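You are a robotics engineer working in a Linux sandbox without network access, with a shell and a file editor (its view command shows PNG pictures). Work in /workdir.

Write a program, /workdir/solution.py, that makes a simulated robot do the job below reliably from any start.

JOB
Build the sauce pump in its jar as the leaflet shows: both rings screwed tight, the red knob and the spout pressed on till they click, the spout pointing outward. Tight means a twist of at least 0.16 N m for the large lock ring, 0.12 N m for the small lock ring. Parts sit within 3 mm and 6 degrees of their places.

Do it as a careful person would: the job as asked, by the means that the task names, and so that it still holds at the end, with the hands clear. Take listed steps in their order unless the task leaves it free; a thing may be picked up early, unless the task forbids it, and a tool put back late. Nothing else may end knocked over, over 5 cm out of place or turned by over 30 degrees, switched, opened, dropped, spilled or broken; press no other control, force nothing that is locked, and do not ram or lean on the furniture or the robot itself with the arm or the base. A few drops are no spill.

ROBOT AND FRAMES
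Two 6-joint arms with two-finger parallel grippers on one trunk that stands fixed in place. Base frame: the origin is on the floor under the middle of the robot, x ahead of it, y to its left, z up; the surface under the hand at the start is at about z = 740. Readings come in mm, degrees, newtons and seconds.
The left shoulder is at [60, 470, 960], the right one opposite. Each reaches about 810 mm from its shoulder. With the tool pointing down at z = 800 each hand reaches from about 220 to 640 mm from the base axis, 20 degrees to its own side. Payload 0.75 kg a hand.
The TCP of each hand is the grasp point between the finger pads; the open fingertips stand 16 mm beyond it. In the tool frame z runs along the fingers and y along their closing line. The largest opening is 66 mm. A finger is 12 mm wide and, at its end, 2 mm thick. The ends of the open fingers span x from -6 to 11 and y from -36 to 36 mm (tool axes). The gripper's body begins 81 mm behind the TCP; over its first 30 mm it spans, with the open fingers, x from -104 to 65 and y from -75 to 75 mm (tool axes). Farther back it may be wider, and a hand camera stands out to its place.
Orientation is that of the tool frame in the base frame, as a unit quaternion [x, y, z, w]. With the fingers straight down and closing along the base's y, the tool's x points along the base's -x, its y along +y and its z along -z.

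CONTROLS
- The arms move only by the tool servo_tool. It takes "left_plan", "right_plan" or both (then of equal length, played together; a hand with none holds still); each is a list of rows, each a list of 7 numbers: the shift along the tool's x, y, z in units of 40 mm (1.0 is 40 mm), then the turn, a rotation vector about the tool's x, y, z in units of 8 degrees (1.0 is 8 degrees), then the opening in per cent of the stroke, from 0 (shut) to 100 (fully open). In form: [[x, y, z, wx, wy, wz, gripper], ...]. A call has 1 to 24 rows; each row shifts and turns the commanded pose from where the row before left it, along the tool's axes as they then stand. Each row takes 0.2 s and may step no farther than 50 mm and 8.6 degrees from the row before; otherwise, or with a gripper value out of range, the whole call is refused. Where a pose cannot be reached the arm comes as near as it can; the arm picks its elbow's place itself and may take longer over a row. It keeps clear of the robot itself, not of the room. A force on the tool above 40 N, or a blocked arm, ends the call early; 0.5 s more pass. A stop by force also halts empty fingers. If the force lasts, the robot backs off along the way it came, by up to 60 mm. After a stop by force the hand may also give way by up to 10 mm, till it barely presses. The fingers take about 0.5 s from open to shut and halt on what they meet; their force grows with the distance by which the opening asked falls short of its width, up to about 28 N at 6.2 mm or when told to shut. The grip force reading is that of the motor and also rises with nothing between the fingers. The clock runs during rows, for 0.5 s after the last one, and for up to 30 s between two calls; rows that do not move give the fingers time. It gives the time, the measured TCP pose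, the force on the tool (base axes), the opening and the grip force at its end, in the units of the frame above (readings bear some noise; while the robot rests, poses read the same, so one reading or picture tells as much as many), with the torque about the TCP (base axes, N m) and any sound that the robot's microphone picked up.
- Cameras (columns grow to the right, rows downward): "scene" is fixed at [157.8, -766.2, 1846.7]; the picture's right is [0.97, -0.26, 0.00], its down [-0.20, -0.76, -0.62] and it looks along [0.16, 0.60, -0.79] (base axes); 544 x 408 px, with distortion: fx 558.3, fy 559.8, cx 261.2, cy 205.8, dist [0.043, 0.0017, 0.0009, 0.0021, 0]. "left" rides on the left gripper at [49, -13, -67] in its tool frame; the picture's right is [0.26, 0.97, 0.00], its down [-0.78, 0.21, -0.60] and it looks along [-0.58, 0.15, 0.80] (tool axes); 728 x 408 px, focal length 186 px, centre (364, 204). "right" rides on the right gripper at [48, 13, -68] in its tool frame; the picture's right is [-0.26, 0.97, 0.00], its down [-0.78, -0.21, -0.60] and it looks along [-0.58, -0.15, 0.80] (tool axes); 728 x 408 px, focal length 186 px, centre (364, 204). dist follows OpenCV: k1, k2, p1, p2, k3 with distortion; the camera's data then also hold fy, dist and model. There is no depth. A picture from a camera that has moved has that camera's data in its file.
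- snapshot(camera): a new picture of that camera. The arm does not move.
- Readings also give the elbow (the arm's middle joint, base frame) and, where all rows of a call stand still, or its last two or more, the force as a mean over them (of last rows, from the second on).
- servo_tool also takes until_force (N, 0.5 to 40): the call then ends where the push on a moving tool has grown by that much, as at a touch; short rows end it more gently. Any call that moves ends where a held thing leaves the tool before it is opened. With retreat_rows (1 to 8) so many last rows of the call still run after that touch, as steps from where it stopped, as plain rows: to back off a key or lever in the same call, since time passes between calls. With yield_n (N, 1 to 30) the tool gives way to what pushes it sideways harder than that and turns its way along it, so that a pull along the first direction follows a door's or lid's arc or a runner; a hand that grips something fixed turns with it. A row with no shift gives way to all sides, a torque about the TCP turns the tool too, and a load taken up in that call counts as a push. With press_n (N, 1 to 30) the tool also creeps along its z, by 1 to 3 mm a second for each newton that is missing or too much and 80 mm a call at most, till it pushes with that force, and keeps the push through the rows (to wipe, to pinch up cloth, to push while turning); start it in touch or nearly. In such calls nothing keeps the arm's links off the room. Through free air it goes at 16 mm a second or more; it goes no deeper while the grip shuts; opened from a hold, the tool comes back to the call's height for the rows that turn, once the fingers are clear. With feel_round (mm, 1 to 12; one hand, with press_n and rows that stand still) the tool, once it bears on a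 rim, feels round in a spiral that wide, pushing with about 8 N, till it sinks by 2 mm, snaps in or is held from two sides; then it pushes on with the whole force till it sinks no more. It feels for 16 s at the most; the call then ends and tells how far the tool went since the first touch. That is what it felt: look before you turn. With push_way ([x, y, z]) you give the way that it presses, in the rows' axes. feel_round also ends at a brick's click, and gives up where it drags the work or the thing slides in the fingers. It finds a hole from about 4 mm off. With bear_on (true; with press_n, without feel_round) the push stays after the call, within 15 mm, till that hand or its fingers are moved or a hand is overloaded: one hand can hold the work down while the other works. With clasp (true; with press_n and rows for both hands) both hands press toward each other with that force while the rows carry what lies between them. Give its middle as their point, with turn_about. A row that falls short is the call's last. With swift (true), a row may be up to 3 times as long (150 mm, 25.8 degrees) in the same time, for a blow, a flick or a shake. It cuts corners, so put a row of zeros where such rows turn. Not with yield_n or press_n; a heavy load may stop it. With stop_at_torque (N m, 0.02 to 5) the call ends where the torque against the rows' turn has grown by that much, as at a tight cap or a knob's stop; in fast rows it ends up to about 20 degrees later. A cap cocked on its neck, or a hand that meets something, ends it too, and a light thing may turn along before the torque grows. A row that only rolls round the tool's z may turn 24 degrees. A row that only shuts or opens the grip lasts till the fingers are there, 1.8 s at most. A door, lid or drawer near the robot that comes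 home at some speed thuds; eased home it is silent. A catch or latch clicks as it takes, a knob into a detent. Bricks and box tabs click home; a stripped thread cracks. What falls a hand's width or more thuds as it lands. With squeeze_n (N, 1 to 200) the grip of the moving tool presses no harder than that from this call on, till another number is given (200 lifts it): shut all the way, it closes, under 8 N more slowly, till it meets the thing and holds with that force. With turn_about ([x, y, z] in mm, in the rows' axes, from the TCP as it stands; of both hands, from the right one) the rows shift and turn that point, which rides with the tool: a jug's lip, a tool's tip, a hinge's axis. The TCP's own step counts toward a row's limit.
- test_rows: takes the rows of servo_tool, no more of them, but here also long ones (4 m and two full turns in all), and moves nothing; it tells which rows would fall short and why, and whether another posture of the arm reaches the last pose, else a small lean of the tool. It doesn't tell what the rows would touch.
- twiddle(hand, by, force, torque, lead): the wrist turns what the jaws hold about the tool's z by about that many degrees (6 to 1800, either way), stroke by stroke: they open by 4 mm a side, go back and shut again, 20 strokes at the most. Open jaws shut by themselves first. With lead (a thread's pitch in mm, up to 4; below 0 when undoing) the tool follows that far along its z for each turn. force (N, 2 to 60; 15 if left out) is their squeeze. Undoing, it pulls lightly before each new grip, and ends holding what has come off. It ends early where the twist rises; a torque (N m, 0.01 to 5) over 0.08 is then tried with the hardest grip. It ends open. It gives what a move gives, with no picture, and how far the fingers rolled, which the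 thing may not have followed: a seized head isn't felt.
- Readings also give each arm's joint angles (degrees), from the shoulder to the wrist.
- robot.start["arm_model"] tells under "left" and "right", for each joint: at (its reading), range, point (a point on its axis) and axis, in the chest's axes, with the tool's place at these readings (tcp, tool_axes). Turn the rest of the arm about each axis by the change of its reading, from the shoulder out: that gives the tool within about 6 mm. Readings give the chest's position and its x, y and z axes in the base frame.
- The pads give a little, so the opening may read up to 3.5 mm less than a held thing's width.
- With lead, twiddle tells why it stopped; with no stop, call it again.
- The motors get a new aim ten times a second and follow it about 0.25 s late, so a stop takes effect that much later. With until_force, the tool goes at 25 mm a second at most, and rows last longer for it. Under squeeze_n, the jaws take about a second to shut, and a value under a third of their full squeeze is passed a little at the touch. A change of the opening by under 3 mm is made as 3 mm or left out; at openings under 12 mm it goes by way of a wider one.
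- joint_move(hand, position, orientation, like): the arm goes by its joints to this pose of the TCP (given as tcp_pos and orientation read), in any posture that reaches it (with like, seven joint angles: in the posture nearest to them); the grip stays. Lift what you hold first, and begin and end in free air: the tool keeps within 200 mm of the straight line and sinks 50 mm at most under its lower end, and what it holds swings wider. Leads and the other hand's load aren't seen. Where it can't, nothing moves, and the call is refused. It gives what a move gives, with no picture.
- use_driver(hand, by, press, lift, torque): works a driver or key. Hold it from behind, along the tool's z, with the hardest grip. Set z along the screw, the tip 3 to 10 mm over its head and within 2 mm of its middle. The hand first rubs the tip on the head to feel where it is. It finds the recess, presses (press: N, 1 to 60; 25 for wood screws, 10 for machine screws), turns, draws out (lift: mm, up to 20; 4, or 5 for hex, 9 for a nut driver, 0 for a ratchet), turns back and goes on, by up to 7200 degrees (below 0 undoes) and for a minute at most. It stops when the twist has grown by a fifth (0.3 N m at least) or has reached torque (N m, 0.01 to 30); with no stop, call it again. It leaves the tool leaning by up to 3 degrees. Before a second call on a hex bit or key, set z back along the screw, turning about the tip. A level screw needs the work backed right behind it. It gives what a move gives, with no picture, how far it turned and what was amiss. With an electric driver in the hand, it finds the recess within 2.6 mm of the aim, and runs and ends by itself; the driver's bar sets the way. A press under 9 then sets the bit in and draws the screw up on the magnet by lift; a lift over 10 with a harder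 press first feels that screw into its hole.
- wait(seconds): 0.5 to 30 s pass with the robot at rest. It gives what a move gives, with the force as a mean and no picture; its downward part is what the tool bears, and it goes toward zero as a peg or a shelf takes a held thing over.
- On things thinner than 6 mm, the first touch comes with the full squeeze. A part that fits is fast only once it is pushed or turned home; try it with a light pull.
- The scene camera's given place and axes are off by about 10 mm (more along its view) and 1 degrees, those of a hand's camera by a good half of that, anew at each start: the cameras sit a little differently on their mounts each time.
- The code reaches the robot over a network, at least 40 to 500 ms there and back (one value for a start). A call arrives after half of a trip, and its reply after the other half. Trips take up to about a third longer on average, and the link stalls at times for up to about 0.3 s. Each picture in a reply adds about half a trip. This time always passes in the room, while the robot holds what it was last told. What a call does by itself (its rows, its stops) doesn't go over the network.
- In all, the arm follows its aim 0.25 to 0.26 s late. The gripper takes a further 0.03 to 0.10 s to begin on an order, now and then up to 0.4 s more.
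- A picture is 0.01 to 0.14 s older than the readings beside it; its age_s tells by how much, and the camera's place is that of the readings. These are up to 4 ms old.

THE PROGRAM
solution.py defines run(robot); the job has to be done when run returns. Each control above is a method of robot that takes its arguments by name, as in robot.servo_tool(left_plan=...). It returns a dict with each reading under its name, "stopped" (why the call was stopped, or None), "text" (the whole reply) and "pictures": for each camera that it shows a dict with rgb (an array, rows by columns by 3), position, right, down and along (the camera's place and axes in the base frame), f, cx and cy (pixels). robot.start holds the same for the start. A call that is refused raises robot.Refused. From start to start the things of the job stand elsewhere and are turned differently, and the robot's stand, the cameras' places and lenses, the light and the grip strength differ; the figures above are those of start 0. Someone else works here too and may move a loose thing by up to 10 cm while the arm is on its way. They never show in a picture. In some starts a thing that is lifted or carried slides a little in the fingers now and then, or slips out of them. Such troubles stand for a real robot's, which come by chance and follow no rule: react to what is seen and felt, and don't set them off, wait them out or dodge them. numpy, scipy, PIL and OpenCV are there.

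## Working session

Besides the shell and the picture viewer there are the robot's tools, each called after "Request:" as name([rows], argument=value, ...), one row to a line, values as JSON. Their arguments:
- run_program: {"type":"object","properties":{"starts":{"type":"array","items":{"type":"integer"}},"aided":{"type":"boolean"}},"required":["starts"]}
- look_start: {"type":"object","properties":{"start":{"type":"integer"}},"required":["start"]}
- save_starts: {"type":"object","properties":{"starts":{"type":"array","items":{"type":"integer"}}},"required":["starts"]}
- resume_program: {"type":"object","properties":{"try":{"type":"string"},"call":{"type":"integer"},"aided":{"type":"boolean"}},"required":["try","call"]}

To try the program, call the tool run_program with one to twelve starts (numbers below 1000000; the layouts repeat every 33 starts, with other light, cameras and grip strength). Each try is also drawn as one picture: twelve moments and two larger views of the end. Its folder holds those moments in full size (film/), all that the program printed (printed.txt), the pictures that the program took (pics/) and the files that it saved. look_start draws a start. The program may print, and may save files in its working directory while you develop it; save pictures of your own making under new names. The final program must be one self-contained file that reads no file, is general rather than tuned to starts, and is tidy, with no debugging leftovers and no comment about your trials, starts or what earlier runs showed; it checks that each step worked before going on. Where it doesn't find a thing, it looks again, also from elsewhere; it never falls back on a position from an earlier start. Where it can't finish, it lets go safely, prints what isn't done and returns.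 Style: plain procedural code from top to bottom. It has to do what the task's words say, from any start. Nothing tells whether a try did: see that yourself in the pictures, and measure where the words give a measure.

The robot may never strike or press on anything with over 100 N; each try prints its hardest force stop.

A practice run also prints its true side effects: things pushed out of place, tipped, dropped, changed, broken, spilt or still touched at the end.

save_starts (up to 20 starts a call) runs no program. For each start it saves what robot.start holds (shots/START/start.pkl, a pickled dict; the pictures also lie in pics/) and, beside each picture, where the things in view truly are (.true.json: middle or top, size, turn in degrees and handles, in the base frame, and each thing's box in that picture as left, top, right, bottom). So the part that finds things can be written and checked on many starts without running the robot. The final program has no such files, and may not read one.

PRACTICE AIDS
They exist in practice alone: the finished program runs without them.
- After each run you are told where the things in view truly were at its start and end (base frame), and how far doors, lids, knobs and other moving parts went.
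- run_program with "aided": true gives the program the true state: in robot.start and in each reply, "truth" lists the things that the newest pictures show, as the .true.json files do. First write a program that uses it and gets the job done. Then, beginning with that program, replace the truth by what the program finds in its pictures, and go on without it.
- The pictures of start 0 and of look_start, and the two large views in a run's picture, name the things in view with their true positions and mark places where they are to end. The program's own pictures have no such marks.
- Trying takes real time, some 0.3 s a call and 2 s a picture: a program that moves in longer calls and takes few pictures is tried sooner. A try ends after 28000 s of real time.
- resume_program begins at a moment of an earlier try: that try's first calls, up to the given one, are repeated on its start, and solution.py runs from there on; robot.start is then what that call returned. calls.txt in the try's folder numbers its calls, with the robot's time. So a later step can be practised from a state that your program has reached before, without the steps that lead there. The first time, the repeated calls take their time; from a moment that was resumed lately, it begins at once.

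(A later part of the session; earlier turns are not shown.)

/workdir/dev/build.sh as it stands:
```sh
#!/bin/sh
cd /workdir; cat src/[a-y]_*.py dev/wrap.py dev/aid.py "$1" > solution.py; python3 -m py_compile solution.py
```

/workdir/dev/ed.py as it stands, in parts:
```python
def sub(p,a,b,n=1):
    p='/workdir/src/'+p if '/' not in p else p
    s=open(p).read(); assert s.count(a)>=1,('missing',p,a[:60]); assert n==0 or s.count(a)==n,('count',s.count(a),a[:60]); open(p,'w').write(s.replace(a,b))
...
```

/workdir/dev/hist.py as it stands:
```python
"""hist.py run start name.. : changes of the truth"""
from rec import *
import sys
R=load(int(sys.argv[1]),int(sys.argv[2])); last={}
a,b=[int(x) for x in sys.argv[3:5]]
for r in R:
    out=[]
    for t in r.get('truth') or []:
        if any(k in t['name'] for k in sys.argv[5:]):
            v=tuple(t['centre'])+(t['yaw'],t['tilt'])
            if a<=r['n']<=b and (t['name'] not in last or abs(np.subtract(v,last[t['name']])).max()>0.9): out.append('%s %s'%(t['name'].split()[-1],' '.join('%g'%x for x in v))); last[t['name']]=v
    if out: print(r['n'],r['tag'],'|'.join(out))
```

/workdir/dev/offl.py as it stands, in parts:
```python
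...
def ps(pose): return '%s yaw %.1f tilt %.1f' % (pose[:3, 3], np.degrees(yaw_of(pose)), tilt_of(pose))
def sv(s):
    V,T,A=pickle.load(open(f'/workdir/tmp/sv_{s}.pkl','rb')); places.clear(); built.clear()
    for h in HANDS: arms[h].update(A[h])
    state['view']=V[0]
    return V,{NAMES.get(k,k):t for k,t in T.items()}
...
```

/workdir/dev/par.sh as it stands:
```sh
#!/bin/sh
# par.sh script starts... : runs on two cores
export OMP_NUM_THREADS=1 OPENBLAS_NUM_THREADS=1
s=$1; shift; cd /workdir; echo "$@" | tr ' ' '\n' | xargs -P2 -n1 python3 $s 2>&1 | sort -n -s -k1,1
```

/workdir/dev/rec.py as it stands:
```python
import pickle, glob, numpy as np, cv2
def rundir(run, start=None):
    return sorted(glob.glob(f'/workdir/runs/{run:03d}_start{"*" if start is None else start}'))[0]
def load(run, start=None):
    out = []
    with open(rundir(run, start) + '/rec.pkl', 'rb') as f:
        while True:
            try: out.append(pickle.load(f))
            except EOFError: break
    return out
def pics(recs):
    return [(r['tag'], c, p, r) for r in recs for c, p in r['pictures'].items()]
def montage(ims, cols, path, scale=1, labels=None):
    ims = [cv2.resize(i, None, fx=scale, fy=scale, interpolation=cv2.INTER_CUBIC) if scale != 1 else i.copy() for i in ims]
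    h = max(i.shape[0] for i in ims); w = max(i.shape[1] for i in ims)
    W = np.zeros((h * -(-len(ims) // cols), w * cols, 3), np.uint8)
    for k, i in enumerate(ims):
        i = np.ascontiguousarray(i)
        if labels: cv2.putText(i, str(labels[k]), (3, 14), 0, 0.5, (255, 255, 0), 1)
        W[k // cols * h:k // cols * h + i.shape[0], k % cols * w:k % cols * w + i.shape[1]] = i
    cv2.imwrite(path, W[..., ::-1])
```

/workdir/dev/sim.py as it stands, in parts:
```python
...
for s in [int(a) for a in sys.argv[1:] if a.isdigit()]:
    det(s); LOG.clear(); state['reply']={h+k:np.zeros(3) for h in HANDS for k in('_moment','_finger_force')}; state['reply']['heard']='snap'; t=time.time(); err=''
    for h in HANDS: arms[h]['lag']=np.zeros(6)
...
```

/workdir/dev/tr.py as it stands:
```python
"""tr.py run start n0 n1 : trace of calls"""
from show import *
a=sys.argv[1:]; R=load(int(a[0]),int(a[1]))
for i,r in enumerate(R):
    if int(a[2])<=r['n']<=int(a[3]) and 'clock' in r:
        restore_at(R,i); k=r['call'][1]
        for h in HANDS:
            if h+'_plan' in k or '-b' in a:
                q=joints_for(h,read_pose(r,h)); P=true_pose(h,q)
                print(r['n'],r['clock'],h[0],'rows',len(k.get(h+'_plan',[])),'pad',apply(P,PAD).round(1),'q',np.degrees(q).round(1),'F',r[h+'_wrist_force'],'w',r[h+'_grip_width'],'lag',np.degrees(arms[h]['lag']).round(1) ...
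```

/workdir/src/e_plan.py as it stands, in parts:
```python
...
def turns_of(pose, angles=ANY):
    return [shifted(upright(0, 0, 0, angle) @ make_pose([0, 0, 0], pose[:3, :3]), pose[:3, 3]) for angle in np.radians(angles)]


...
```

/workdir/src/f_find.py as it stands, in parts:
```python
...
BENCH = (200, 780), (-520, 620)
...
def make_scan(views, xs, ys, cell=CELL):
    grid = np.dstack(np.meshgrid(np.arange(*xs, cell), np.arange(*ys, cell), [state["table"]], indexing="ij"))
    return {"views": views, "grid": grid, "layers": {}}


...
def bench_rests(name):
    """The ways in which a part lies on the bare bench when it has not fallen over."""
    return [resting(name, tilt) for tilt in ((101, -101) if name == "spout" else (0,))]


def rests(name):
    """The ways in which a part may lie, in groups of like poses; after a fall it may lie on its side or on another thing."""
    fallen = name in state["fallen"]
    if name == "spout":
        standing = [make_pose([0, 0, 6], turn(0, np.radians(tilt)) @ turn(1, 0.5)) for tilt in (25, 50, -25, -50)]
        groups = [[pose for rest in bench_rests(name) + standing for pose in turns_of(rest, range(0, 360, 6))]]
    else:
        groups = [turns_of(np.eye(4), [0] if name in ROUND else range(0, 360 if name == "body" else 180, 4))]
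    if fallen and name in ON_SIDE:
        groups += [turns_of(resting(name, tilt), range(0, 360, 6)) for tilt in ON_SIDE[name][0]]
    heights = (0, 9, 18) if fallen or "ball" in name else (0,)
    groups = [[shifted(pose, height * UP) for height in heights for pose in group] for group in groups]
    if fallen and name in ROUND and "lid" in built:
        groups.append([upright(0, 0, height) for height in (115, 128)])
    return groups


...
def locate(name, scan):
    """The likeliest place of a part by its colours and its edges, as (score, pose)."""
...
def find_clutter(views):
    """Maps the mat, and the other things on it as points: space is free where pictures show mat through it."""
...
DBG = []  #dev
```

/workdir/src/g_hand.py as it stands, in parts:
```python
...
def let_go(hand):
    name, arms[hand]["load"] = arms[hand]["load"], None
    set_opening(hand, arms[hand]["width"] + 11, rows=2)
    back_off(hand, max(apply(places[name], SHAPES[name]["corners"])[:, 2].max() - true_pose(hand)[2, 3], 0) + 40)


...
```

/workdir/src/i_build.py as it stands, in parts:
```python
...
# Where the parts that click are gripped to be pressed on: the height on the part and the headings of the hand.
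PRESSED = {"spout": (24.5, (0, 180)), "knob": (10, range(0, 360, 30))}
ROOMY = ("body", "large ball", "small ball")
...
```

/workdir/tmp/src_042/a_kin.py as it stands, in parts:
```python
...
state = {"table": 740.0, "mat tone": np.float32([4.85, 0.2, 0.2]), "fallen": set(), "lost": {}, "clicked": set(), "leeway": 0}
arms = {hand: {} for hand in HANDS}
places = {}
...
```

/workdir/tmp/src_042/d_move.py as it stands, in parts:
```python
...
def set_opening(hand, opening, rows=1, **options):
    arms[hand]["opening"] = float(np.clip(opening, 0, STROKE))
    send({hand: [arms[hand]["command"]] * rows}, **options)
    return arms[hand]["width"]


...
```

```bash
cd /workdir/dev; python - <<'E'
from ed import *
sub('f_find.py','''        groups = [[pose for rest in bench_rests(name) + standing for pose in turns_of(rest, range(0, 360, 6))]]''',
'''        groups = [[pose for rest in group for pose in turns_of(rest, range(0, 360, 6))] for group in (bench_rests(name), standing)]''')
E
./par.sh dev/prep2.py 110 131; cat > t59.py <<'E'
from offl import *
V,T=sv(131); state['table']=740.; scan=make_scan(V,*BENCH); DBG.clear(); s,P=locate('body',scan); print(s,ps(P),T['body'])
for d in DBG: print(d[1],d[2],ps(d[3]))
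d=list(pickle.load(open('../tmp/det_131.pkl','rb'))); d[0]['body']=P; places.update(d[0]); find_clutter(V); d[2]=state['clutter']; pickle.dump(tuple(d),open('../tmp/det_131.pkl','wb'))
E
python t59.py; sed -i "s/^    det(s); LOG.clear()/    det(s); state['table']=np.median([p[2,3] for n,p in places.items() if n!='spout']); LOG.clear()/" sim.py; time ./par.sh dev/sim.py 110 105 111 117
```

```text
110 25s 12401 [] [] spout 0.26 junk 0.09 z 5.2 tilt 36.6 bedded False min 0.24
131 31s 13100 [] ['body'] spout 0.38 junk 0.10 z 16.1 tilt 99.1 bedded True min 0.15
0.14685534802341735 [581.09 111.62 739.89] yaw 73.1 tilt 0.0 {'name': 'pump body', 'centre': [587.0, 115.0, 806.0], 'size': [104.0, 42.0, 132.0], 'yaw': 74.0, 'tilt': 0, 'foot_top_z': [740.0, 872.0]}
0.3286393634606989 0.4468586674370777 [581.09 111.62 739.89] yaw 73.1 tilt 0.0
0.3063796671405599 0.0603786477054599 [227.06 251.91 739.95] yaw 85.2 tilt 0.0
0.3003572090619797 0.04771987499506701 [215.18 182.6  739.64] yaw 51.5 tilt 0.0
0.2950551148763057 0.03555390952864554 [207.33 146.86 739.97] yaw -64.3 tilt 0.0
0.2793886969731662 0.0286209500314132 [220.15 484.85 740.04] yaw -79.8 tilt 0.0
0.27556776863947846 0.09911114912779175 [ 671.67 -279.03  739.35] yaw 60.6 tilt 0.0
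105 32s [354.  36.] parks ['lid', 'first collar', 'small ball', 'lid', 'spout'] relays ['lid', 'spout'] arcs [320, 190] hard [('lid', '17.2'), ('spout', '29.6'), ('spout', '21.0')] 
110 29s [318.  60.] parks ['lid', 'knob'] relays [] arcs [320, 140] hard [('body', '19.2')] 
111 38s [354.  36.] parks ['lid', 'knob', 'small ring', 'second collar', 'spout'] relays ['spout'] arcs [320, 180] hard [('spout', '25.5'), ('spout', '20.8')] 
117 20s [414. 192.] parks ['lid', 'large ring'] relays ['large ring'] arcs [320, 130] hard [('spout', '21.1')] 
real	1m7.263s
user	1m59.375s
sys	0m0.342s
```

```bash
cd /workdir/dev; time ./par.sh dev/sim.py $(seq 99 104) $(seq 106 109) $(seq 112 116) $(seq 118 131) | cut -c1-230; ./build.sh dev/e18.py
```

```text
99 16s [327.  61.] parks [] relays [] arcs [320, 240] hard [('spout', '17.8')] 
100 23s [354.  96.] parks ['small ring', 'small ball'] relays [] arcs [320, 250] hard [('spout', '17.5')] 
101 49s [ 420. -279.] parks ['body', 'spring', 'rod', 'lid'] relays ['body', 'spring', 'rod', 'lid', 'small ring'] arcs [320, 140] hard [('body', '37.3'), ('body', '25.5'), ('lid', '18.6'), ('small ring', '18.7'), ('second collar'
102 32s [294.  48.] parks ['spout', 'first collar', 'small ball', 'second collar'] relays [] arcs [320, 150] hard [] 
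103 26s [318.  12.] parks ['lid', 'first collar', 'spout'] relays ['spout'] arcs [320, 270] hard [('spout', '27.5')] 
104 26s [318. -24.] parks ['knob', 'second collar', 'spout'] relays ['spout'] arcs [320, 260] hard [('spout', '27.5')] 
106 27s [342.   0.] parks ['second collar', 'small ball', 'spout'] relays ['spout'] arcs [320, 270] hard [('spout', '22.6')] 
107 29s [270.  48.] parks ['bush', 'spout'] relays ['spout'] arcs [320, 140] hard [('spout', '22.2')] 
108 26s [318.  24.] parks ['lid', 'bush', 'small ring', 'large ball', 'small ball', 'lid'] relays ['lid'] arcs [320, 260] hard [('lid', '21.1'), ('spout', '26.8')] 
109 21s [330.   0.] parks ['knob', 'large ball', 'lid'] relays ['lid'] arcs [320, 260] hard [('lid', '22.0')] 
112 17s [318. -24.] parks ['knob'] relays [] arcs [320, 260] hard [('spout', '18.4')] 
113 24s [318.  12.] parks ['lid', 'large ball', 'spout'] relays ['spout'] arcs [320, 270] hard [('spout', '27.1')] 
114 26s [330.  12.] parks ['knob', 'second collar', 'large ball', 'lid', 'spout'] relays ['lid', 'spout'] arcs [320, 270] hard [('body', '19.6'), ('lid', '21.6'), ('spout', '23.4')] 
115 23s [318.  12.] parks ['lid', 'body', 'first collar'] relays [] arcs [320, 260] hard [] 
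116 19s [306.  96.] parks ['large ball'] relays [] arcs [320, 200] hard [('spout', '18.7')] 
118 22s [330. -12.] parks ['bush', 'first collar', 'lid'] relays ['lid'] arcs [320, 260] hard [('lid', '28.8'), ('second collar', '18.1')] 
119 21s [342.  48.] parks ['spout', 'bush', 'second collar'] relays [] arcs [320, 250] hard [] 
120 24s [366.   0.] parks ['lid', 'second collar', 'spout'] relays ['spout'] arcs [320, 250] hard [('body', '28.3'), ('spout', '32.8')] 
121 27s [294. -36.] parks ['large ring', 'spring', 'small ball'] relays [] arcs [320, 220] hard [] 
122 17s [342.  72.] parks ['knob', 'small ball'] relays [] arcs [320, 170] hard [('spout', '20.8')] 
123 48s [330.  12.] parks ['second collar', 'small ball', 'spout', 'lid'] relays ['large ball', 'lid', 'small ring'] arcs [320, 270] hard [('lid', '20.6'), ('large ring', '18.1')] 
124 23s [318.   0.] parks ['second collar', 'large ball', 'small ball'] relays [] arcs [320, 270] hard [] 
125 29s [270.   0.] parks ['large ring', 'bush'] relays [] arcs [320, 260] hard [('lid', '17.6')] 
126 28s [366.  12.] parks ['lid', 'knob', 'first collar', 'lid'] relays ['lid'] arcs [320, 260] hard [('lid', '20.9')] 
127 26s [318.   0.] parks ['spring', 'second collar', 'spout'] relays ['spout'] arcs [320, 270] hard [('body', '21.4'), ('spout', '22.5')] 
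128 33s [330.  24.] parks ['lid', 'knob', 'bush', 'second collar', 'lid'] relays ['lid'] arcs [320, 260] hard [('lid', '22.4')] 
129 35s [306. -24.] parks ['lid', 'body'] relays [] arcs [320, 170] hard [] 
130 29s [366.  12.] parks ['lid', 'knob', 'bush', 'first collar', 'second collar', 'lid'] relays ['lid'] arcs [320, 260] hard [('body', '28.0'), ('lid', '21.4')] 
131 22s [318.  12.] parks ['lid', 'lid'] relays ['lid'] arcs [320, 260] hard [('spout', '22.7')] 
real	6m32.038s
user	12m51.397s
sys	0m2.187s
```

Request:
run_program(starts=[105,107,110,111,117,120], aided=true)

```text
start 105: the program ran to its end; ended at 979 s after 683 calls; force stops 0; side effects: none; picture: runs/043_start105/film.png
truly, at the start (base frame, mm): pump jar middle [539.0, -39.0, 796.0], turned -157.0 degrees; pump body middle [593.0, 221.0, 806.0], turned 99.0 degrees; large valve ball middle [600.0, -151.0, 749.0], turned 27.0 degrees; small valve ball middle [295.0, -47.0, 747.0], turned -45.0 degrees; pump spring middle [567.0, 333.0, 762.0], turned -136.0 degrees; piston rod middle [519.0, 254.0, 798.0], turned 70.0 degrees; pump lid middle [362.0, 188.0, 751.0], turned -87.0 degrees; guide bush middle [297.0, -120.0, 751.0], turned -39.0 degrees; portion collar middle [477.0, 111.0, 745.0], turned -109.0 degrees; portion collar middle [397.0, -67.0, 745.0], turned 8.0 degrees; large lock ring middle [456.0, -175.0, 754.0], turned -95.0 degrees; small lock ring middle [333.0, -227.0, 747.0], turned 144.0 degrees; plunger knob middle [399.0, -250.0, 751.0], turned -90.0 degrees; pump spout middle [663.0, -261.0, 751.0], turned 24.0 degrees; drying block middle [555.0, -220.0, 750.0], turned -90.0 degrees; wooden grip middle [480.0, 410.0, 780.0], turned 90.0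 degrees
truly, at the end (base frame, mm): pump jar middle [356.0, 34.0, 796.0], turned -157.0 degrees; pump body middle [356.0, 34.0, 822.0], turned 21.0 degrees; piston rod middle [328.0, 22.0, 896.0], turned 48.0 degrees; pump lid middle [356.0, 34.0, 857.0], turned 22.0 degrees; guide bush middle [328.0, 22.0, 892.0], turned 176.0 degrees; portion collar middle [328.0, 22.0, 920.0], turned 33.0 degrees; portion collar middle [328.0, 22.0, 909.0], turned -135.0 degrees; large lock ring middle [328.0, 23.0, 882.0], turned -83.0 degrees; small lock ring middle [389.0, 47.0, 876.0], turned 121.0 degrees; plunger knob middle [328.0, 22.0, 953.0], turned -128.0 degrees; pump spout middle [418.0, 58.0, 905.0], turned 21.0 degrees; drying block middle [555.0, -220.0, 750.0], turned -90.0 degrees
The pump is built.

start 107: the program ran to its end; ended at 939 s after 724 calls; force stops 1, the hardest at 41 N; side effects: none; picture: runs/043_start107/film.png
truly, at the start (base frame, mm): pump jar middle [436.0, 43.0, 796.0], turned -93.0 degrees; pump body middle [316.0, 378.0, 806.0], turned -50.0 degrees; large valve ball middle [468.0, 232.0, 749.0], turned -56.0 degrees; small valve ball middle [425.0, -306.0, 747.0], turned 173.0 degrees; pump spring middle [561.0, 369.0, 762.0], turned -110.0 degrees; piston rod middle [484.0, 323.0, 798.0], turned 83.0 degrees; pump lid middle [350.0, 225.0, 751.0], turned -93.0 degrees; guide bush middle [313.0, 94.0, 751.0], turned -160.0 degrees; portion collar middle [585.0, 185.0, 745.0], turned -66.0 degrees; portion collar middle [257.0, -165.0, 745.0], turned 164.0 degrees; large lock ring middle [390.0, -137.0, 754.0], turned -27.0 degrees; small lock ring middle [313.0, -80.0, 747.0], turned -176.0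 degrees; plunger knob middle [392.0, -245.0, 751.0], turned -111.0 degrees; pump spout middle [586.0, -77.0, 751.0], turned 115.0 degrees; drying block middle [505.0, -170.0, 750.0], turned -90.0 degrees
truly, at the end (base frame, mm): pump jar middle [276.0, 47.0, 796.0], turned -93.0 degrees; pump body middle [276.0, 46.0, 822.0], turned -94.0 degrees; piston rod middle [279.0, 76.0, 896.0], turned 49.0 degrees; pump lid middle [277.0, 46.0, 857.0], turned -94.0 degrees; guide bush middle [279.0, 76.0, 892.0], turned -178.0 degrees; portion collar middle [279.0, 77.0, 909.0], turned -100.0 degrees; portion collar middle [279.0, 77.0, 920.0], turned 24.0 degrees; large lock ring middle [278.0, 76.0, 882.0], turned 4.0 degrees; small lock ring middle [274.0, 11.0, 876.0], turned 105.0 degrees; plunger knob middle [392.0, -245.0, 751.0], turned -111.0 degrees; pump spout middle [272.0, -21.0, 905.0], turned -94.0 degrees; wooden grip middle [430.0, 460.0, 780.0], turned 90.0 degrees; end knob middle [340.0, 480.0, 750.0], turned 90.0 degrees; heat guard middle [360.0, 570.0, 747.0], turned 90.0 degrees; three-armed stem middle [512.0, 560.0, 812.0], turned -90.0 degrees; drying block middle [505.0, -170.0, 750.0], turned -90.0 degrees
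the right hand was stopped: stopped in row 5 (right hand): the held thing left the tool; the commanded pose is now the measured one
the spout has not clicked
the spout has not clicked
the spout has not clicked
the spout has not clicked
the spout has not clicked
the spout has not clicked
Stopped (too many mishaps). Not fitted: spout, knob.

start 110: the program ran to its end; ended at 1095 s after 615 calls; force stops 0; side effects: none; picture: runs/043_start110/film.png
truly, at the start (base frame, mm): pump jar middle [426.0, -29.0, 796.0], turned 90.0 degrees; pump body middle [576.0, 72.0, 806.0], turned -137.0 degrees; large valve ball middle [580.0, -35.0, 749.0], turned -102.0 degrees; small valve ball middle [627.0, -232.0, 747.0], turned 134.0 degrees; pump spring middle [491.0, 253.0, 762.0], turned 31.0 degrees; piston rod middle [535.0, 306.0, 798.0], turned 83.0 degrees; pump lid middle [400.0, 137.0, 751.0], turned 11.0 degrees; guide bush middle [416.0, 244.0, 751.0], turned -157.0 degrees; portion collar middle [319.0, -146.0, 745.0], turned -135.0 degrees; portion collar middle [296.0, -76.0, 745.0], turned 107.0 degrees; large lock ring middle [366.0, -286.0, 754.0], turned -175.0 degrees; small lock ring middle [651.0, -165.0, 747.0], turned -169.0 degrees; plunger knob middle [306.0, 18.0, 751.0], turned 119.0 degrees; pump spout middle [510.0, -309.0, 758.0], turned -58.0 degrees; drying block middle [524.0, -248.0, 750.0], turned -84.0 degrees; wooden grip middle [480.0, 410.0, 780.0], turned 90.0 degrees
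truly, at the end (base frame, mm): pump jar middle [319.0, 60.0, 796.0], turned 90.0 degrees; pump body middle [319.0, 59.0, 822.0], turned -92.0 degrees; pump lid middle [319.0, 60.0, 857.0], turned -90.0 degrees; portion collar middle [319.0, 90.0, 909.0], turned 164.0 degrees; portion collar middle [319.0, 90.0, 920.0], turned 106.0 degrees; large lock ring middle [320.0, 89.0, 882.0], turned 127.0 degrees; small lock ring middle [318.0, 23.0, 876.0], turned -97.0 degrees; plunger knob middle [319.0, 90.0, 953.0], turned -16.0 degrees; pump spout middle [317.0, -8.0, 905.0], turned -91.0 degrees; end knob middle [390.0, 430.0, 750.0], turned 90.0 degrees; wooden grip middle [480.0, 410.0, 780.0], turned 90.0 degrees; heat guard middle [410.0, 520.0, 747.0], turned 90.0 degrees; three-armed stem middle [562.0, 510.0, 812.0], turned -90.0 degrees; drying block middle [524.0, -247.0, 750.0], turned -84.0 degrees; rosette board middle [500.0, 720.0, 754.0], turned -90.0 degrees
The pump is built.

start 111: the program ran to its end; ended at 943 s after 673 calls; force stops 0; side effects: none; picture: runs/043_start111/film.png
truly, at the start (base frame, mm): pump jar middle [549.0, 8.0, 796.0], turned -167.0 degrees; pump body middle [579.0, 150.0, 806.0], turned 51.0 degrees; large valve ball middle [293.0, -134.0, 749.0], turned -18.0 degrees; small valve ball middle [518.0, -267.0, 747.0], turned -139.0 degrees; pump spring middle [432.0, 301.0, 762.0], turned -121.0 degrees; piston rod middle [422.0, 380.0, 798.0], turned 102.0 degrees; pump lid middle [454.0, 173.0, 751.0], turned -94.0 degrees; guide bush middle [354.0, -117.0, 751.0], turned 159.0 degrees; portion collar middle [314.0, 69.0, 745.0], turned -152.0 degrees; portion collar middle [312.0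, 259.0, 745.0], turned 95.0 degrees; large lock ring middle [452.0, -251.0, 754.0], turned 167.0 degrees; small lock ring middle [382.0, 55.0, 747.0], turned 87.0 degrees; plunger knob middle [418.0, -49.0, 751.0], turned -90.0 degrees; pump spout middle [636.0, -227.0, 751.0], turned 86.0 degrees; drying block middle [555.0, -170.0, 750.0], turned -90.0 degrees
truly, at the end (base frame, mm): pump jar middle [352.0, 36.0, 796.0], turned -169.0 degrees; pump body middle [353.0, 36.0, 822.0], turned 10.0 degrees; pump lid middle [353.0, 36.0, 857.0], turned 11.0 degrees; small lock ring middle [389.0, 42.0, 876.0], turned -9.0 degrees; pump spout middle [419.0, 48.0, 905.0], turned 11.0 degrees; end knob middle [390.0, 480.0, 750.0], turned 90.0 degrees; wooden grip middle [480.0, 460.0, 780.0], turned 90.0 degrees; heat guard middle [410.0, 570.0, 747.0], turned 90.0 degrees; three-armed stem middle [562.0, 560.0, 812.0], turned -90.0 degrees; knurled nut middle [345.0, 700.0, 747.0], turned 90.0 degrees; drying block middle [555.0, -170.0, 750.0], turned -90.0 degrees
The pump is built.

start 117: the program ran to its end; ended at 1052 s after 595 calls; force stops 0; side effects: none; picture: runs/043_start117/film.png
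truly, at the start (base frame, mm): pump jar middle [551.0, 25.0, 796.0], turned 121.0 degrees; pump body middle [670.0, 428.0, 806.0], turned -107.0 degrees; large valve ball middle [323.0, 99.0, 749.0], turned 153.0 degrees; small valve ball middle [478.0, -270.0, 747.0], turned -86.0 degrees; pump spring middle [388.0, 313.0, 762.0], turned 61.0 degrees; piston rod middle [558.0, 385.0, 798.0], turned 125.0 degrees; pump lid middle [468.0, 197.0, 751.0], turned -173.0 degrees; guide bush middle [585.0, 194.0, 751.0], turned 173.0 degrees; portion collar middle [354.0, 108.0, 745.0], turned -154.0 degrees; portion collar middle [317.0, -7.0, 745.0], turned -179.0 degrees; large lock ring middle [417.0, -270.0, 754.0], turned 57.0 degrees; small lock ring middle [379.0, 7.0, 747.0], turned -145.0 degrees; plunger knob middle [349.0, -104.0, 751.0], turned 68.0 degrees; pump spout middle [488.0, -140.0, 751.0], turned 103.0 degrees
truly, at the end (base frame, mm): pump jar middle [414.0, 191.0, 796.0], turned 120.0 degrees; pump body middle [414.0, 190.0, 822.0], turned -61.0 degrees; pump lid middle [414.0, 190.0, 857.0], turned -60.0 degrees; portion collar middle [398.0, 216.0, 920.0], turned -119.0 degrees; small lock ring middle [431.0, 158.0, 876.0], turned -82.0 degrees; plunger knob middle [399.0, 216.0, 953.0], turned 82.0 degrees; pump spout middle [447.0, 131.0, 905.0], turned -60.0 degrees; end knob middle [440.0, 480.0, 750.0], turned 90.0 degrees; wooden grip middle [530.0, 460.0, 780.0], turned 90.0 degrees; three-armed stem middle [612.0, 560.0, 812.0], turned -90.0 degrees
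The pump is built.

start 120: the program ran to its end; ended at 904 s after 635 calls; force stops 0; side effects: none; picture: runs/043_start120/film.png
truly, at the start (base frame, mm): pump jar middle [490.0, -133.0, 796.0], turned 90.0 degrees; pump body middle [633.0, 46.0, 806.0], turned 34.0 degrees; large valve ball middle [642.0, -370.0, 749.0], turned -13.0 degrees; small valve ball middle [417.0, -339.0, 747.0], turned 33.0 degrees; pump spring middle [603.0, 169.0, 762.0], turned 84.0 degrees; piston rod middle [538.0, 171.0, 798.0], turned 102.0 degrees; pump lid middle [419.0, 142.0, 751.0], turned 92.0 degrees; guide bush middle [662.0, 136.0, 751.0], turned -157.0 degrees; portion collar middle [372.0, -272.0, 745.0], turned 125.0 degrees; portion collar middle [448.0, 14.0, 745.0], turned 94.0 degrees; large lock ring middle [520.0, 20.0, 754.0], turned -42.0 degrees; small lock ring middle [353.0, -202.0, 747.0], turned 74.0 degrees; plunger knob middle [452.0, -260.0, 751.0], turned 27.0 degrees; pump spout middle [660.0, -71.0, 751.0], turned 89.0 degrees; drying block middle [605.0, -270.0, 750.0], turned -90.0 degrees; wooden grip middle [530.0, 360.0, 780.0], turned 90.0 degrees
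truly, at the end (base frame, mm): pump jar middle [357.0, 15.0, 796.0], turned 88.0 degrees; pump body middle [357.0, 16.0, 822.0], turned 87.0 degrees; piston rod middle [355.0, -15.0, 896.0], turned 67.0 degrees; pump lid middle [357.0, 16.0, 857.0], turned 88.0 degrees; guide bush middle [355.0, -15.0, 892.0], turned 139.0 degrees; portion collar middle [355.0, -15.0, 909.0], turned 106.0 degrees; portion collar middle [355.0, -15.0, 920.0], turned -179.0 degrees; large lock ring middle [355.0, -14.0, 882.0], turned 9.0 degrees; small lock ring middle [359.0, 52.0, 876.0], turned -124.0 degrees; plunger knob middle [355.0, -15.0, 953.0], turned 23.0 degrees; pump spout middle [361.0, 83.0, 905.0], turned 86.0 degrees; drying block middle [605.0, -270.0, 750.0], turned -90.0 degrees
The pump is built.
```

```bash
cd /workdir/dev; awk '/CHECKPOINT second collar/ {f=1} f' ../runs/043_start107/log.txt | grep -v -e settled -e '   pump' -e 'truth jar' -e 'truth body' | head -90 | sed 's/  */ /g' | cut -c1-190
```

```text
 724.2 #531 CHECKPOINT second collar
 724.2 #531 RELAY spout
 724.2 #531 PICK spout right cost 22.2 [ 580.28 -112.11 763.73] yaw -154.0 tilt 157.0 [0. 0. 0.]
 737.2 #534 refit spout [ 563.27 -120.16 757.23] yaw 115.2 tilt 100.8 moved [0.2 0.27 1.27] share 0.58 n 169
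 737.2 #534 sighted spout share 0.58 colour 0.63
 737.2 #534 truth spout [586.0, -77.0, 751.0] yaw 115.0 tilt 101
 738.4 #536 refit spout [ 563. -120.23 757.1 ] yaw 115.3 tilt 100.7 moved [ 0.05 -0.18 -0.24] share 0.57 n 176
 738.4 #536 sighted spout share 0.57 colour 0.64
 738.4 #536 truth spout [586.0, -77.0, 751.0] yaw 115.0 tilt 101
 742.8 #540 width 21.4 32.9
 744.1 #542 in hand spout [0.46 0.04 0.13] [ 0.03 -0.33 0.12] share 0.49 n 143
 744.1 #542 PARK spout [ 336.86 -156. 757.21] yaw 75.0 tilt 101.0
 748.2 #544 in hand spout [-0.05 -0.05 -0.05] [0.1 0.06 0.04] share 0.49 n 144
 752.1 #547 set [ 338.35 -154.35 757.73] yaw 74.6 tilt 100.8 [-2.2 -3.1 3.9]
 754.8 #550 refit spout [ 338.4 -154.29 757.35] yaw 74.6 tilt 100.8 moved [ 0.07 0.14 -0. ] share 0.55 n 171
 754.8 #550 sighted spout share 0.55 colour 0.68
 754.8 #550 truth spout [385.0, -132.0, 751.0] yaw 74.0 tilt 101
 754.8 #550 PICK spout right cost 15.4 [ 364.29 -161.49 763.35] yaw -15.2 tilt 147.2 [0. 0. 0.]
 763.2 #553 refit spout [ 337.48 -153.34 757.53] yaw 73.7 tilt 100.4 moved [ 0.68 -0.04 -1.15] share 0.55 n 176
 763.2 #553 sighted spout share 0.55 colour 0.75
 763.2 #553 truth spout [385.0, -132.0, 751.0] yaw 74.0 tilt 101
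 764.4 #555 refit spout [ 337.66 -153.28 757.55] yaw 73.7 tilt 100.3 moved [0.11 0.05 0.15] share 0.59 n 186
 764.4 #555 sighted spout share 0.59 colour 0.75
 764.4 #555 truth spout [385.0, -132.0, 751.0] yaw 74.0 tilt 101
 768.6 #559 width 21.4 32.9
 769.9 #561 in hand spout [ 0. -0.18 0.08] [-0.16 -0.39 -0.25] share 0.51 n 186
 777.9 #564 in hand spout [ 0.09 -0.01 0.04] [-0.07 -0.31 0.01] share 0.49 n 186
 779.8 #566 in hand spout [ 0.08 -0.04 -0.02] [-0.01 -0.13 -0.04] share 0.48 n 187
 783.5 #569 GATE spout 132.0 err [-1.4 0.27 -1.61] tilt 0 lean -69
 784.9 #570 past gate 121.9 [-1. 0.7 2.1]
 785.8 #571 down 118.6 [1.5 1.3 3.5]
 785.8 #571 truth spout [255.0, -14.0, 906.0] yaw -126.0 tilt 1
 790.8 #576 refit spout [266.29 10.53 874.24] yaw -125.8 tilt 0.4 moved [-0.12 0.01 1.56] share 0.48 n 177
 790.8 #576 SEAT spout 1.5 tilt 0.4 share 0.48 yaw -30.8
 790.8 #576 truth spout [255.0, -14.0, 906.0] yaw -126.0 tilt 0
 790.8 #576 PRESS spout right 3.520132582420962 [267.9 12.07 908.21] yaw -125.8 tilt 180.0
 795.8 #578 refit spout [268.2 8.73 872.5 ] yaw -126.8 tilt 0.7 moved [-0.37 -0.57 0.22] share 0.43 n 99
 801.4 #583 width 21.4 32.7
 801.4 #584 in hand spout [ 0.09 -0.26 3.33] [0.84 0.19 0.82] share 0.38 n 150
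 805.0 #586 pushed 6 None 119.49292960853688 [ 0.7 1.6 14.5]
 806.0 #587 pushed 12 None 119.39301884454028 [-0.1 2.4 18.8]
 806.9 #588 pushed 16 None 118.41123031455379 [ 1. 5.4 24.3]
 807.9 #589 pushed 20 None 118.41083678266568 [ 1.6 4.2 28.3]
 808.8 #590 pushed 23 None 118.30250320017899 [ 1.2 4.6 31.7]
 809.8 #591 pushed 26 None 118.20251443570862 [ 0.9 5.6 35.2]
 810.8 #592 pushed 29 None 118.20207001356903 [ 2.8 4.7 39.8]
 811.9 #594 >> servo_tool None ['heard: snap']
 816.1 #598 refit spout [267.73 9.79 873.9 ] yaw -94.3 tilt 0.6 moved [-0.03 0.42 1.22] share 0.53 n 188
 816.1 #598 SEAT spout 1.2 tilt 0.6 share 0.53 yaw 0.8
 816.1 #598 truth spout [272.0, -21.0, 905.0] yaw -94.0 tilt 0
 816.1 #598 TROUBLE the spout has not clicked
 816.1 #598 PRESS spout right 3.562024395811506 [267.46 11.79 909.4 ] yaw -94.3 tilt 180.0
 817.6 #600 refit spout [267.73 9.69 873.57] yaw -94.3 tilt 0.7 moved [ 0. -0.22 -0.25] share 0.53 n 113
 823.2 #605 width 21.4 32.9
 823.2 #606 in hand spout [ 0.1 -0.03 0.95] [-0.01 0.13 0.26] share 0.52 n 141
 825.8 #608 pushed 6 None 117.65027508311528 [-0.1 -1.4 11.5]
 826.7 #609 pushed 12 None 117.56008675410692 [-0.2 0.9 16.8]
 827.7 #610 pushed 16 None 117.56011620066738 [ 0.1 -0.9 20.7]
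 828.7 #611 pushed 20 None 117.46012634906936 [-0.2 -2.5 23.3]
 829.6 #612 pushed 23 None 116.87827654831233 [ 0.2 -0.5 27. ]
 830.6 #613 pushed 26 None 113.7499251919669 [-0.7 -1.7 27.2]
 831.5 #614 pushed 29 None 113.62328896682845 [ 0.9 0.2 39. ]
 836.9 #620 refit spout [268.13 9.89 874.69] yaw -94.0 tilt 0.5 moved [0.21 0.48 1.97] share 0.53 n 189
 836.9 #620 SEAT spout 2.0 tilt 0.5 share 0.53 yaw 1.0
 836.9 #620 truth spout [273.0, -21.0, 905.0] yaw -94.0 tilt 0
 836.9 #620 TROUBLE the spout has not clicked
 836.9 #620 PRESS spout right 3.3631057317902533 [267.81 12.14 910.19] yaw -94.0 tilt 180.0
 838.2 #622 refit spout [268.33 9.73 874.12] yaw -94.2 tilt 0.5 moved [-0.13 0.04 -0.39] share 0.57 n 113
 847.9 #631 width 21.4 33.3
 847.9 #632 in hand spout [ 0.15 -0.05 0.59] [ 0.03 -0.23 0.41] share 0.49 n 146
 850.4 #634 pushed 6 None 118.20263586814792 [-0.7 -2.7 9.6]
 851.4 #635 pushed 12 None 118.08035620397732 [ 2.2 3.2 19.5]
 852.4 #636 pushed 16 None 117.96436664476914 [ 1.2 1.8 23.3]
 853.3 #637 pushed 20 None 117.56440515912152 [ 2.4 6.9 26.6]
 854.3 #638 pushed 23 None 116.06508626388563 [ 1.3 1.1 25.6]
 855.2 #639 pushed 26 None 114.08731324639268 [ 0.4 -1.3 25.5]
 856.2 #640 pushed 29 None 113.880998492348 [ 1.2 2.2 38.1]
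 861.3 #646 refit spout [268.49 9.9 874.42] yaw -93.7 tilt 0.5 moved [0.11 0.5 1.77] share 0.53 n 200
 861.3 #646 SEAT spout 1.8 tilt 0.5 share 0.53 yaw 0.8
 861.3 #646 truth spout [273.0, -21.0, 905.0] yaw -93.0 tilt 0
 861.3 #646 TROUBLE the spout has not clicked
 861.3 #646 PRESS spout right 3.4369570030739682 [268.13 12.04 909.92] yaw -93.7 tilt 180.0
 862.8 #648 refit spout [268.52 9.78 873.87] yaw -93.7 tilt 0.6 moved [-0.15 -0.09 -0.46] share 0.57 n 114
 872.8 #657 width 21.4 33.7
 872.8 #658 in hand spout [-0.18 -0.02 0.62] [-0. -0.19 0.35] share 0.49 n 144
 875.3 #660 pushed 6 None 117.75573372262954 [ 2.2 3.5 10.5]
 876.2 #661 pushed 12 None 117.6107316888307 [ 2.6 5. 17.8]
 877.2 #662 pushed 16 None 117.50106132625467 [ 2.6 5.2 22. ]
 878.2 #663 pushed 20 None 117.40107183436692 [ 1.9 5.8 26.6]
 879.1 #664 pushed 23 None 117.31944304219746 [ 1.9 4.7 25.9]
```

```bash
cd /workdir/dev; for s in 105 110 111 117 120; do echo == $s; grep -e "GATE spout" -e TROUBLE -e "SEAT spout" -e "PRESS" -e " pushed" -e " felt" -e "total" -e 'real time' ../runs/043_start$s/log.txt | sed 's/  */ /g' | cut -c1-120; done
```

```text
== 105
 616.1 #417 total 1083
 761.7 #528 total 1132
 892.9 #621 GATE spout 132.0 err [ 0.62 -0.01 1.84] tilt 1 lean -61
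 900.5 #628 SEAT spout 0.8 tilt 0.2 share 0.46 yaw 135.6
 900.5 #628 PRESS spout left 5.218347176932186 [389.04 46.39 908.42] yaw 156.8 tilt 180.0
 921.4 #640 pushed 6 None 117.43307772703247 [ 0.9 -1.6 9.8]
 922.4 #641 pushed 12 None 116.94938869275518 [ 0. -0.7 16.6]
 923.4 #642 pushed 16 None 116.72366202501951 [ 3. -1.5 21.1]
 924.4 #643 pushed 20 snap 115.64926966285861 [-0.8 0.3 21. ]
 930.3 #649 SEAT spout -0.1 tilt 0.2 share 0.51 yaw -0.3
 966.5 #673 pushed 6 None 186.281605404767 [0.4 2.9 7. ]
 967.5 #674 pushed 12 None 185.88228931305275 [ 1.7 4.4 15.9]
 968.6 #675 pushed 16 snap 184.98261767394433 [ 2.1 3.8 20. ]
 978.6 #683 real time 1396
== 110
 694.0 #377 total 1084
 854.7 #469 total 1097
 986.9 #550 GATE spout 132.0 err [-0.64 -0.38 1.34] tilt 2 lean -18
 996.6 #558 SEAT spout 0.5 tilt 0.0 share 0.54 yaw 0.5
 996.6 #558 PRESS spout left 4.330336307135381 [318.06 21.33 907.74] yaw 89.1 tilt 180.0
1021.4 #570 pushed 6 None 115.69550894495978 [ 1.3 -0.8 6.3]
1022.7 #571 pushed 12 None 115.52418307989592 [ 1.4 -1.2 14.7]
1024.0 #572 pushed 16 None 115.52500278482364 [ 0.8 0.5 20.2]
1025.4 #573 pushed 20 None 115.45325399989406 [-0.1 2.9 21.6]
1026.8 #574 pushed 23 snap 114.15622908509306 [-0.6 2.9 22.6]
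1034.2 #580 SEAT spout -1.0 tilt 0.2 share 0.45 yaw -0.0
1079.3 #605 pushed 6 None 185.58224172125006 [0.9 2.5 4.8]
1080.6 #606 pushed 12 None 184.8442875003667 [ 2.2 3. 13.4]
1082.1 #607 pushed 16 snap 183.49289449037565 [ 0.7 -0.4 15.3]
1095.0 #615 real time 1467
== 111
 621.4 #434 total 1082
 736.6 #516 total 1098
 861.5 #611 GATE spout 132.0 err [-0.02 -0.03 -0.47] tilt 0 lean -60
 868.7 #618 SEAT spout 2.6 tilt 0.2 share 0.35 yaw -134.7
 868.7 #618 PRESS spout left 10.157425739628101 [389.78 36.33 908.49] yaw 55.9 tilt 180.0
 890.1 #629 pushed 6 None 118.72476205272051 [ 0.6 -1.1 10.2]
 891.1 #630 pushed 12 None 118.55357290750874 [ 2.4 -4.2 19. ]
 892.1 #631 pushed 16 None 118.31161961874852 [-1. 1.1 20.9]
 893.1 #632 pushed 20 None 118.12317774981193 [-1.4 0.5 22.2]
 894.1 #633 pushed 23 snap 115.71785597929909 [-0.4 -0.1 26.2]
 899.7 #639 SEAT spout 0.8 tilt 0.6 share 0.52 yaw 0.5
 931.5 #663 pushed 6 None 187.82662411053957 [-2. -3.6 4.5]
 932.5 #664 pushed 12 None 186.83460027914953 [-1.5 -1.6 13. ]
 933.5 #665 pushed 16 snap 186.12431257054413 [ 1.3 4.2 20.4]
 943.3 #673 real time 1335
== 117
 657.9 #363 total 1083
 701.2 #386 felt 117.1 [-1.5 1.9 1.8]
 817.6 #455 total 1105
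 954.0 #536 GATE spout 132.0 err [ 0.4 -0.05 -0.79] tilt 1 lean 83
 963.3 #543 SEAT spout 0.9 tilt 0.7 share 0.44 yaw -133.8
 963.3 #543 PRESS spout left 5.471942376628626 [432.98 156.23 908.39] yaw 164.5 tilt 180.0
 989.9 #555 pushed 6 None 118.09006782693723 [-2.4 2.7 10.8]
 991.2 #556 pushed 12 None 117.8927600662712 [-1.8 1.1 19.7]
 992.5 #557 pushed 16 None 117.7928973232539 [-0.5 0.6 23.7]
 993.7 #558 pushed 20 snap 116.38897225434994 [-1. 0.6 25.4]
1001.6 #564 SEAT spout -0.2 tilt 0.2 share 0.54 yaw -0.6
1037.8 #585 pushed 6 None 187.95045391837357 [ 0.5 -1.4 8.9]
1039.1 #586 pushed 12 None 187.04935903425337 [ 1.4 -1.8 15.6]
1040.4 #587 pushed 16 snap 186.24752173071272 [ 0.9 -0.2 20.4]
1052.0 #595 real time 1433
== 120
 315.2 #210 felt 100.4 [ 1.4 -0.5 2.4]
 572.8 #396 total 1081
 688.6 #473 total 1087
 823.8 #569 GATE spout 132.0 err [-0.43 0.36 -0.03] tilt 1 lean 57
 830.8 #576 SEAT spout 1.6 tilt 0.0 share 0.57 yaw -0.5
 830.8 #576 PRESS spout left 3.495650776197829 [361.07 49.01 908.33] yaw 86.5 tilt 180.0
 852.2 #591 pushed 6 None 117.31976929396649 [-2.1 0.6 8.7]
 853.2 #592 pushed 12 None 117.21982013652371 [ 1.1 -0.3 16.8]
 854.1 #593 pushed 16 None 117.2198816963421 [-1.7 -0.1 19.1]
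 855.1 #594 pushed 20 snap 115.91936363315881 [ 1.4 -0.7 26.2]
 860.4 #600 SEAT spout 1.0 tilt 0.0 share 0.61 yaw -0.6
 893.1 #625 pushed 6 None 188.26611056482716 [-0.8 1. 7.3]
 894.0 #626 pushed 12 None 187.5579030913526 [ 2.8 2.7 15.6]
 895.0 #627 pushed 16 snap 186.75375285279426 [-0.8 -1.2 15.5]
 904.2 #635 real time 1270
```

```bash
cd /workdir/dev; python tr.py 43 107 583 596; python hist.py 43 107 576 600 spout "pump body" "pump jar"; grep -n -B3 -A12 "held thing" ../runs/043_start107/log.txt | head -50 | sed 's/  */ /g' | cut -c1-200; grep -h "stopped in\|force" ../runs/043_start107/log.txt | grep '>>' | grep -v torque | cut -c1-220
```

```text
583 801.4 r rows 1 pad [267.7   9.6 895.8] q [66.9 37.4 63.1 -0.6 77.1 15.3] F [-0.7, 2.1, 6.5] w 21.4 lag [ 0.  -0.6 -1.4 -0.1  0.4  0.2]
585 804.0 r rows 7 pad [267.7   9.9 896. ] q [ 66.9  36.5  64.7  -0.3  75.3 -16.6] F [1.9, 6.1, 2.4] w 21.4 lag [ 0.  -0.6 -1.4 -0.1  0.4  0.2]
586 805.0 r rows 2 pad [267.7  10.2 895.7] q [ 66.9  36.3  65.1  -0.2  74.8 -16.7] F [0.7, 1.6, 14.5] w 21.4 lag [ 0.  -0.6 -1.4 -0.1  0.4  0.2]
587 806.0 r rows 2 pad [267.5  10.2 895.6] q [ 66.9  36.3  65.1  -0.2  74.8 -16.7] F [-0.1, 2.4, 18.8] w 21.4 lag [ 0.  -0.6 -1.4 -0.1  0.4  0.2]
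588 806.9 r rows 2 pad [266.9   9.9 894.6] q [ 66.9  36.3  65.3  -0.1  74.7 -16.7] F [1.0, 5.4, 24.3] w 21.4 lag [ 0.  -0.6 -1.4 -0.1  0.4  0.2]
589 807.9 r rows 2 pad [266.8   9.9 894.6] q [ 67.   36.3  65.3  -0.1  74.7 -16.6] F [1.6, 4.2, 28.3] w 21.4 lag [ 0.  -0.6 -1.4 -0.1  0.4  0.2]
590 808.8 r rows 2 pad [266.8  10.  894.5] q [ 66.9  36.2  65.4  -0.   74.6 -16.8] F [1.2, 4.6, 31.7] w 21.4 lag [ 0.  -0.6 -1.4 -0.1  0.4  0.2]
591 809.8 r rows 2 pad [266.8  10.  894.4] q [ 66.9  36.3  65.4  -0.   74.6 -16.8] F [0.9, 5.6, 35.2] w 21.4 lag [ 0.  -0.6 -1.4 -0.1  0.4  0.2]
592 810.8 r rows 2 pad [266.7  10.  894.4] q [ 66.9  36.2  65.4  -0.   74.6 -16.8] F [2.8, 4.7, 39.8] w 21.4 lag [ 0.  -0.6 -1.4 -0.1  0.4  0.2]
593 811.9 r rows 3 pad [267.3   9.6 895. ] q [ 67.   36.2  65.3  -0.4  74.7 -16.3] F [-2.5, -4.8, -1.0] w 21.4 lag [ 0.  -0.6 -1.4 -0.1  0.4  0.2]
594 813.1 r rows 2 pad [268.   10.  894.4] q [ 66.9  36.5  64.9  -0.2  75.  -16.5] F [-2.2, -5.7, -0.5] w 32.5 lag [ 0.  -0.6 -1.4 -0.1  0.4  0.2]
595 815.0 r rows 7 pad [268.8   7.1 964.3] q [ 66.7  34.5  55.   -0.2  87.2 -16.4] F [0.1, 1.1, -3.0] w 32.5 lag [ 0.  -0.6 -1.4 -0.1  0.4  0.2]
576 put spout jar 276 47 796 -93 0|body 276 47 822 -95 0|spout 255 -14 906 -126 0
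583 press spout body 277 46 822 -94 0|spout 256 -15 906 -125 0
585 press spout body 276 46 822 -94 0|spout 272 -20 906 -94 0
588 press spout spout 272 -21 905 -94 0
280- 414.1 #299 settled 0 [ 0.44 -0.16 0.29]
281- 415.6 #300 width 47.2 33.4
282- 416.9 #302 in hand large ring [ 0.38 -0.05 -0.12] [ 0.1 -1.24 0.01] share 0.40 n 165
283: 416.9 #303 >> servo_tool stopped in row 5 (right hand): the held thing left the tool; the commanded pose is now the measured one ['stopped in row 5 (right hand): the held thing left the tool; the
284: 418.8 #303 TROUBLE the right hand was stopped: stopped in row 5 (right hand): the held thing left the tool; the commanded pose is now the measured one
285- 423.5 #307 SEARCH large ring [ 380.13 -137.8 866.35]
286- 433.1 #315 found 0.525109223539505 [ 426.14 -136.16 741.33] yaw -0.0 tilt 1.7
287- 433.1 #315 truth large ring [433.0, -135.0, 754.0] yaw -26.0 tilt 0
288- 433.1 #315 PICK large ring right cost 7.3 [ 425.52 -136.53 766.32] yaw -135.0 tilt 168.0 [0. 0. 0.]
289- 436.1 #317 refit large ring [ 425.69 -136.26 740.89] yaw -0.0 tilt 0.0 moved [-0.06 0.04 0.74] share 0.38 n 148
290- 436.1 #317 sighted large ring share 0.38 colour 1.00
291- 436.1 #317 truth large ring [433.0, -135.0, 754.0] yaw -26.0 tilt 0
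292- 437.2 #319 refit large ring [ 425.61 -136.21 741.36] yaw -0.0 tilt 0.0 moved [-0.08 0.05 0.48] share 0.39 n 156
293- 437.2 #319 sighted large ring share 0.39 colour 1.00
294- 437.2 #319 truth large ring [433.0, -135.0, 754.0] yaw -26.0 tilt 0
295- 440.5 #322 settled 0 [ 0.71 0.54 -0.54]
296- 441.9 #323 width 46.6 32.5
 416.9 #303    >> servo_tool stopped in row 5 (right hand): the held thing left the tool; the commanded pose is now the measured one ['stopped in row 5 (right hand): the held thing left the tool; the commanded pose is no
 926.0 #715    >> servo_tool stopped in row 2 (right hand): the force on the tool passed its limit at 41 N (the readings are from after the stop); the commanded pose is now the measured one ['stops so far: 1, the hardest
```

```bash
cd /workdir/dev; python - <<'E'
from ed import *
sub('i_build.py','"spout": (24.5, (0, 180))','"spout": (27, (0, 180))')
sub('g_hand.py','''    name, arms[hand]["load"] = arms[hand]["load"], None
    set_opening(hand, arms[hand]["width"] + 11, rows=2)
''','''    set_opening(hand, arms[hand]["width"] + 11, rows=2)
    name, arms[hand]["load"] = arms[hand]["load"], None
''')
E
./build.sh dev/e18.py
```

```text
(no output)
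```

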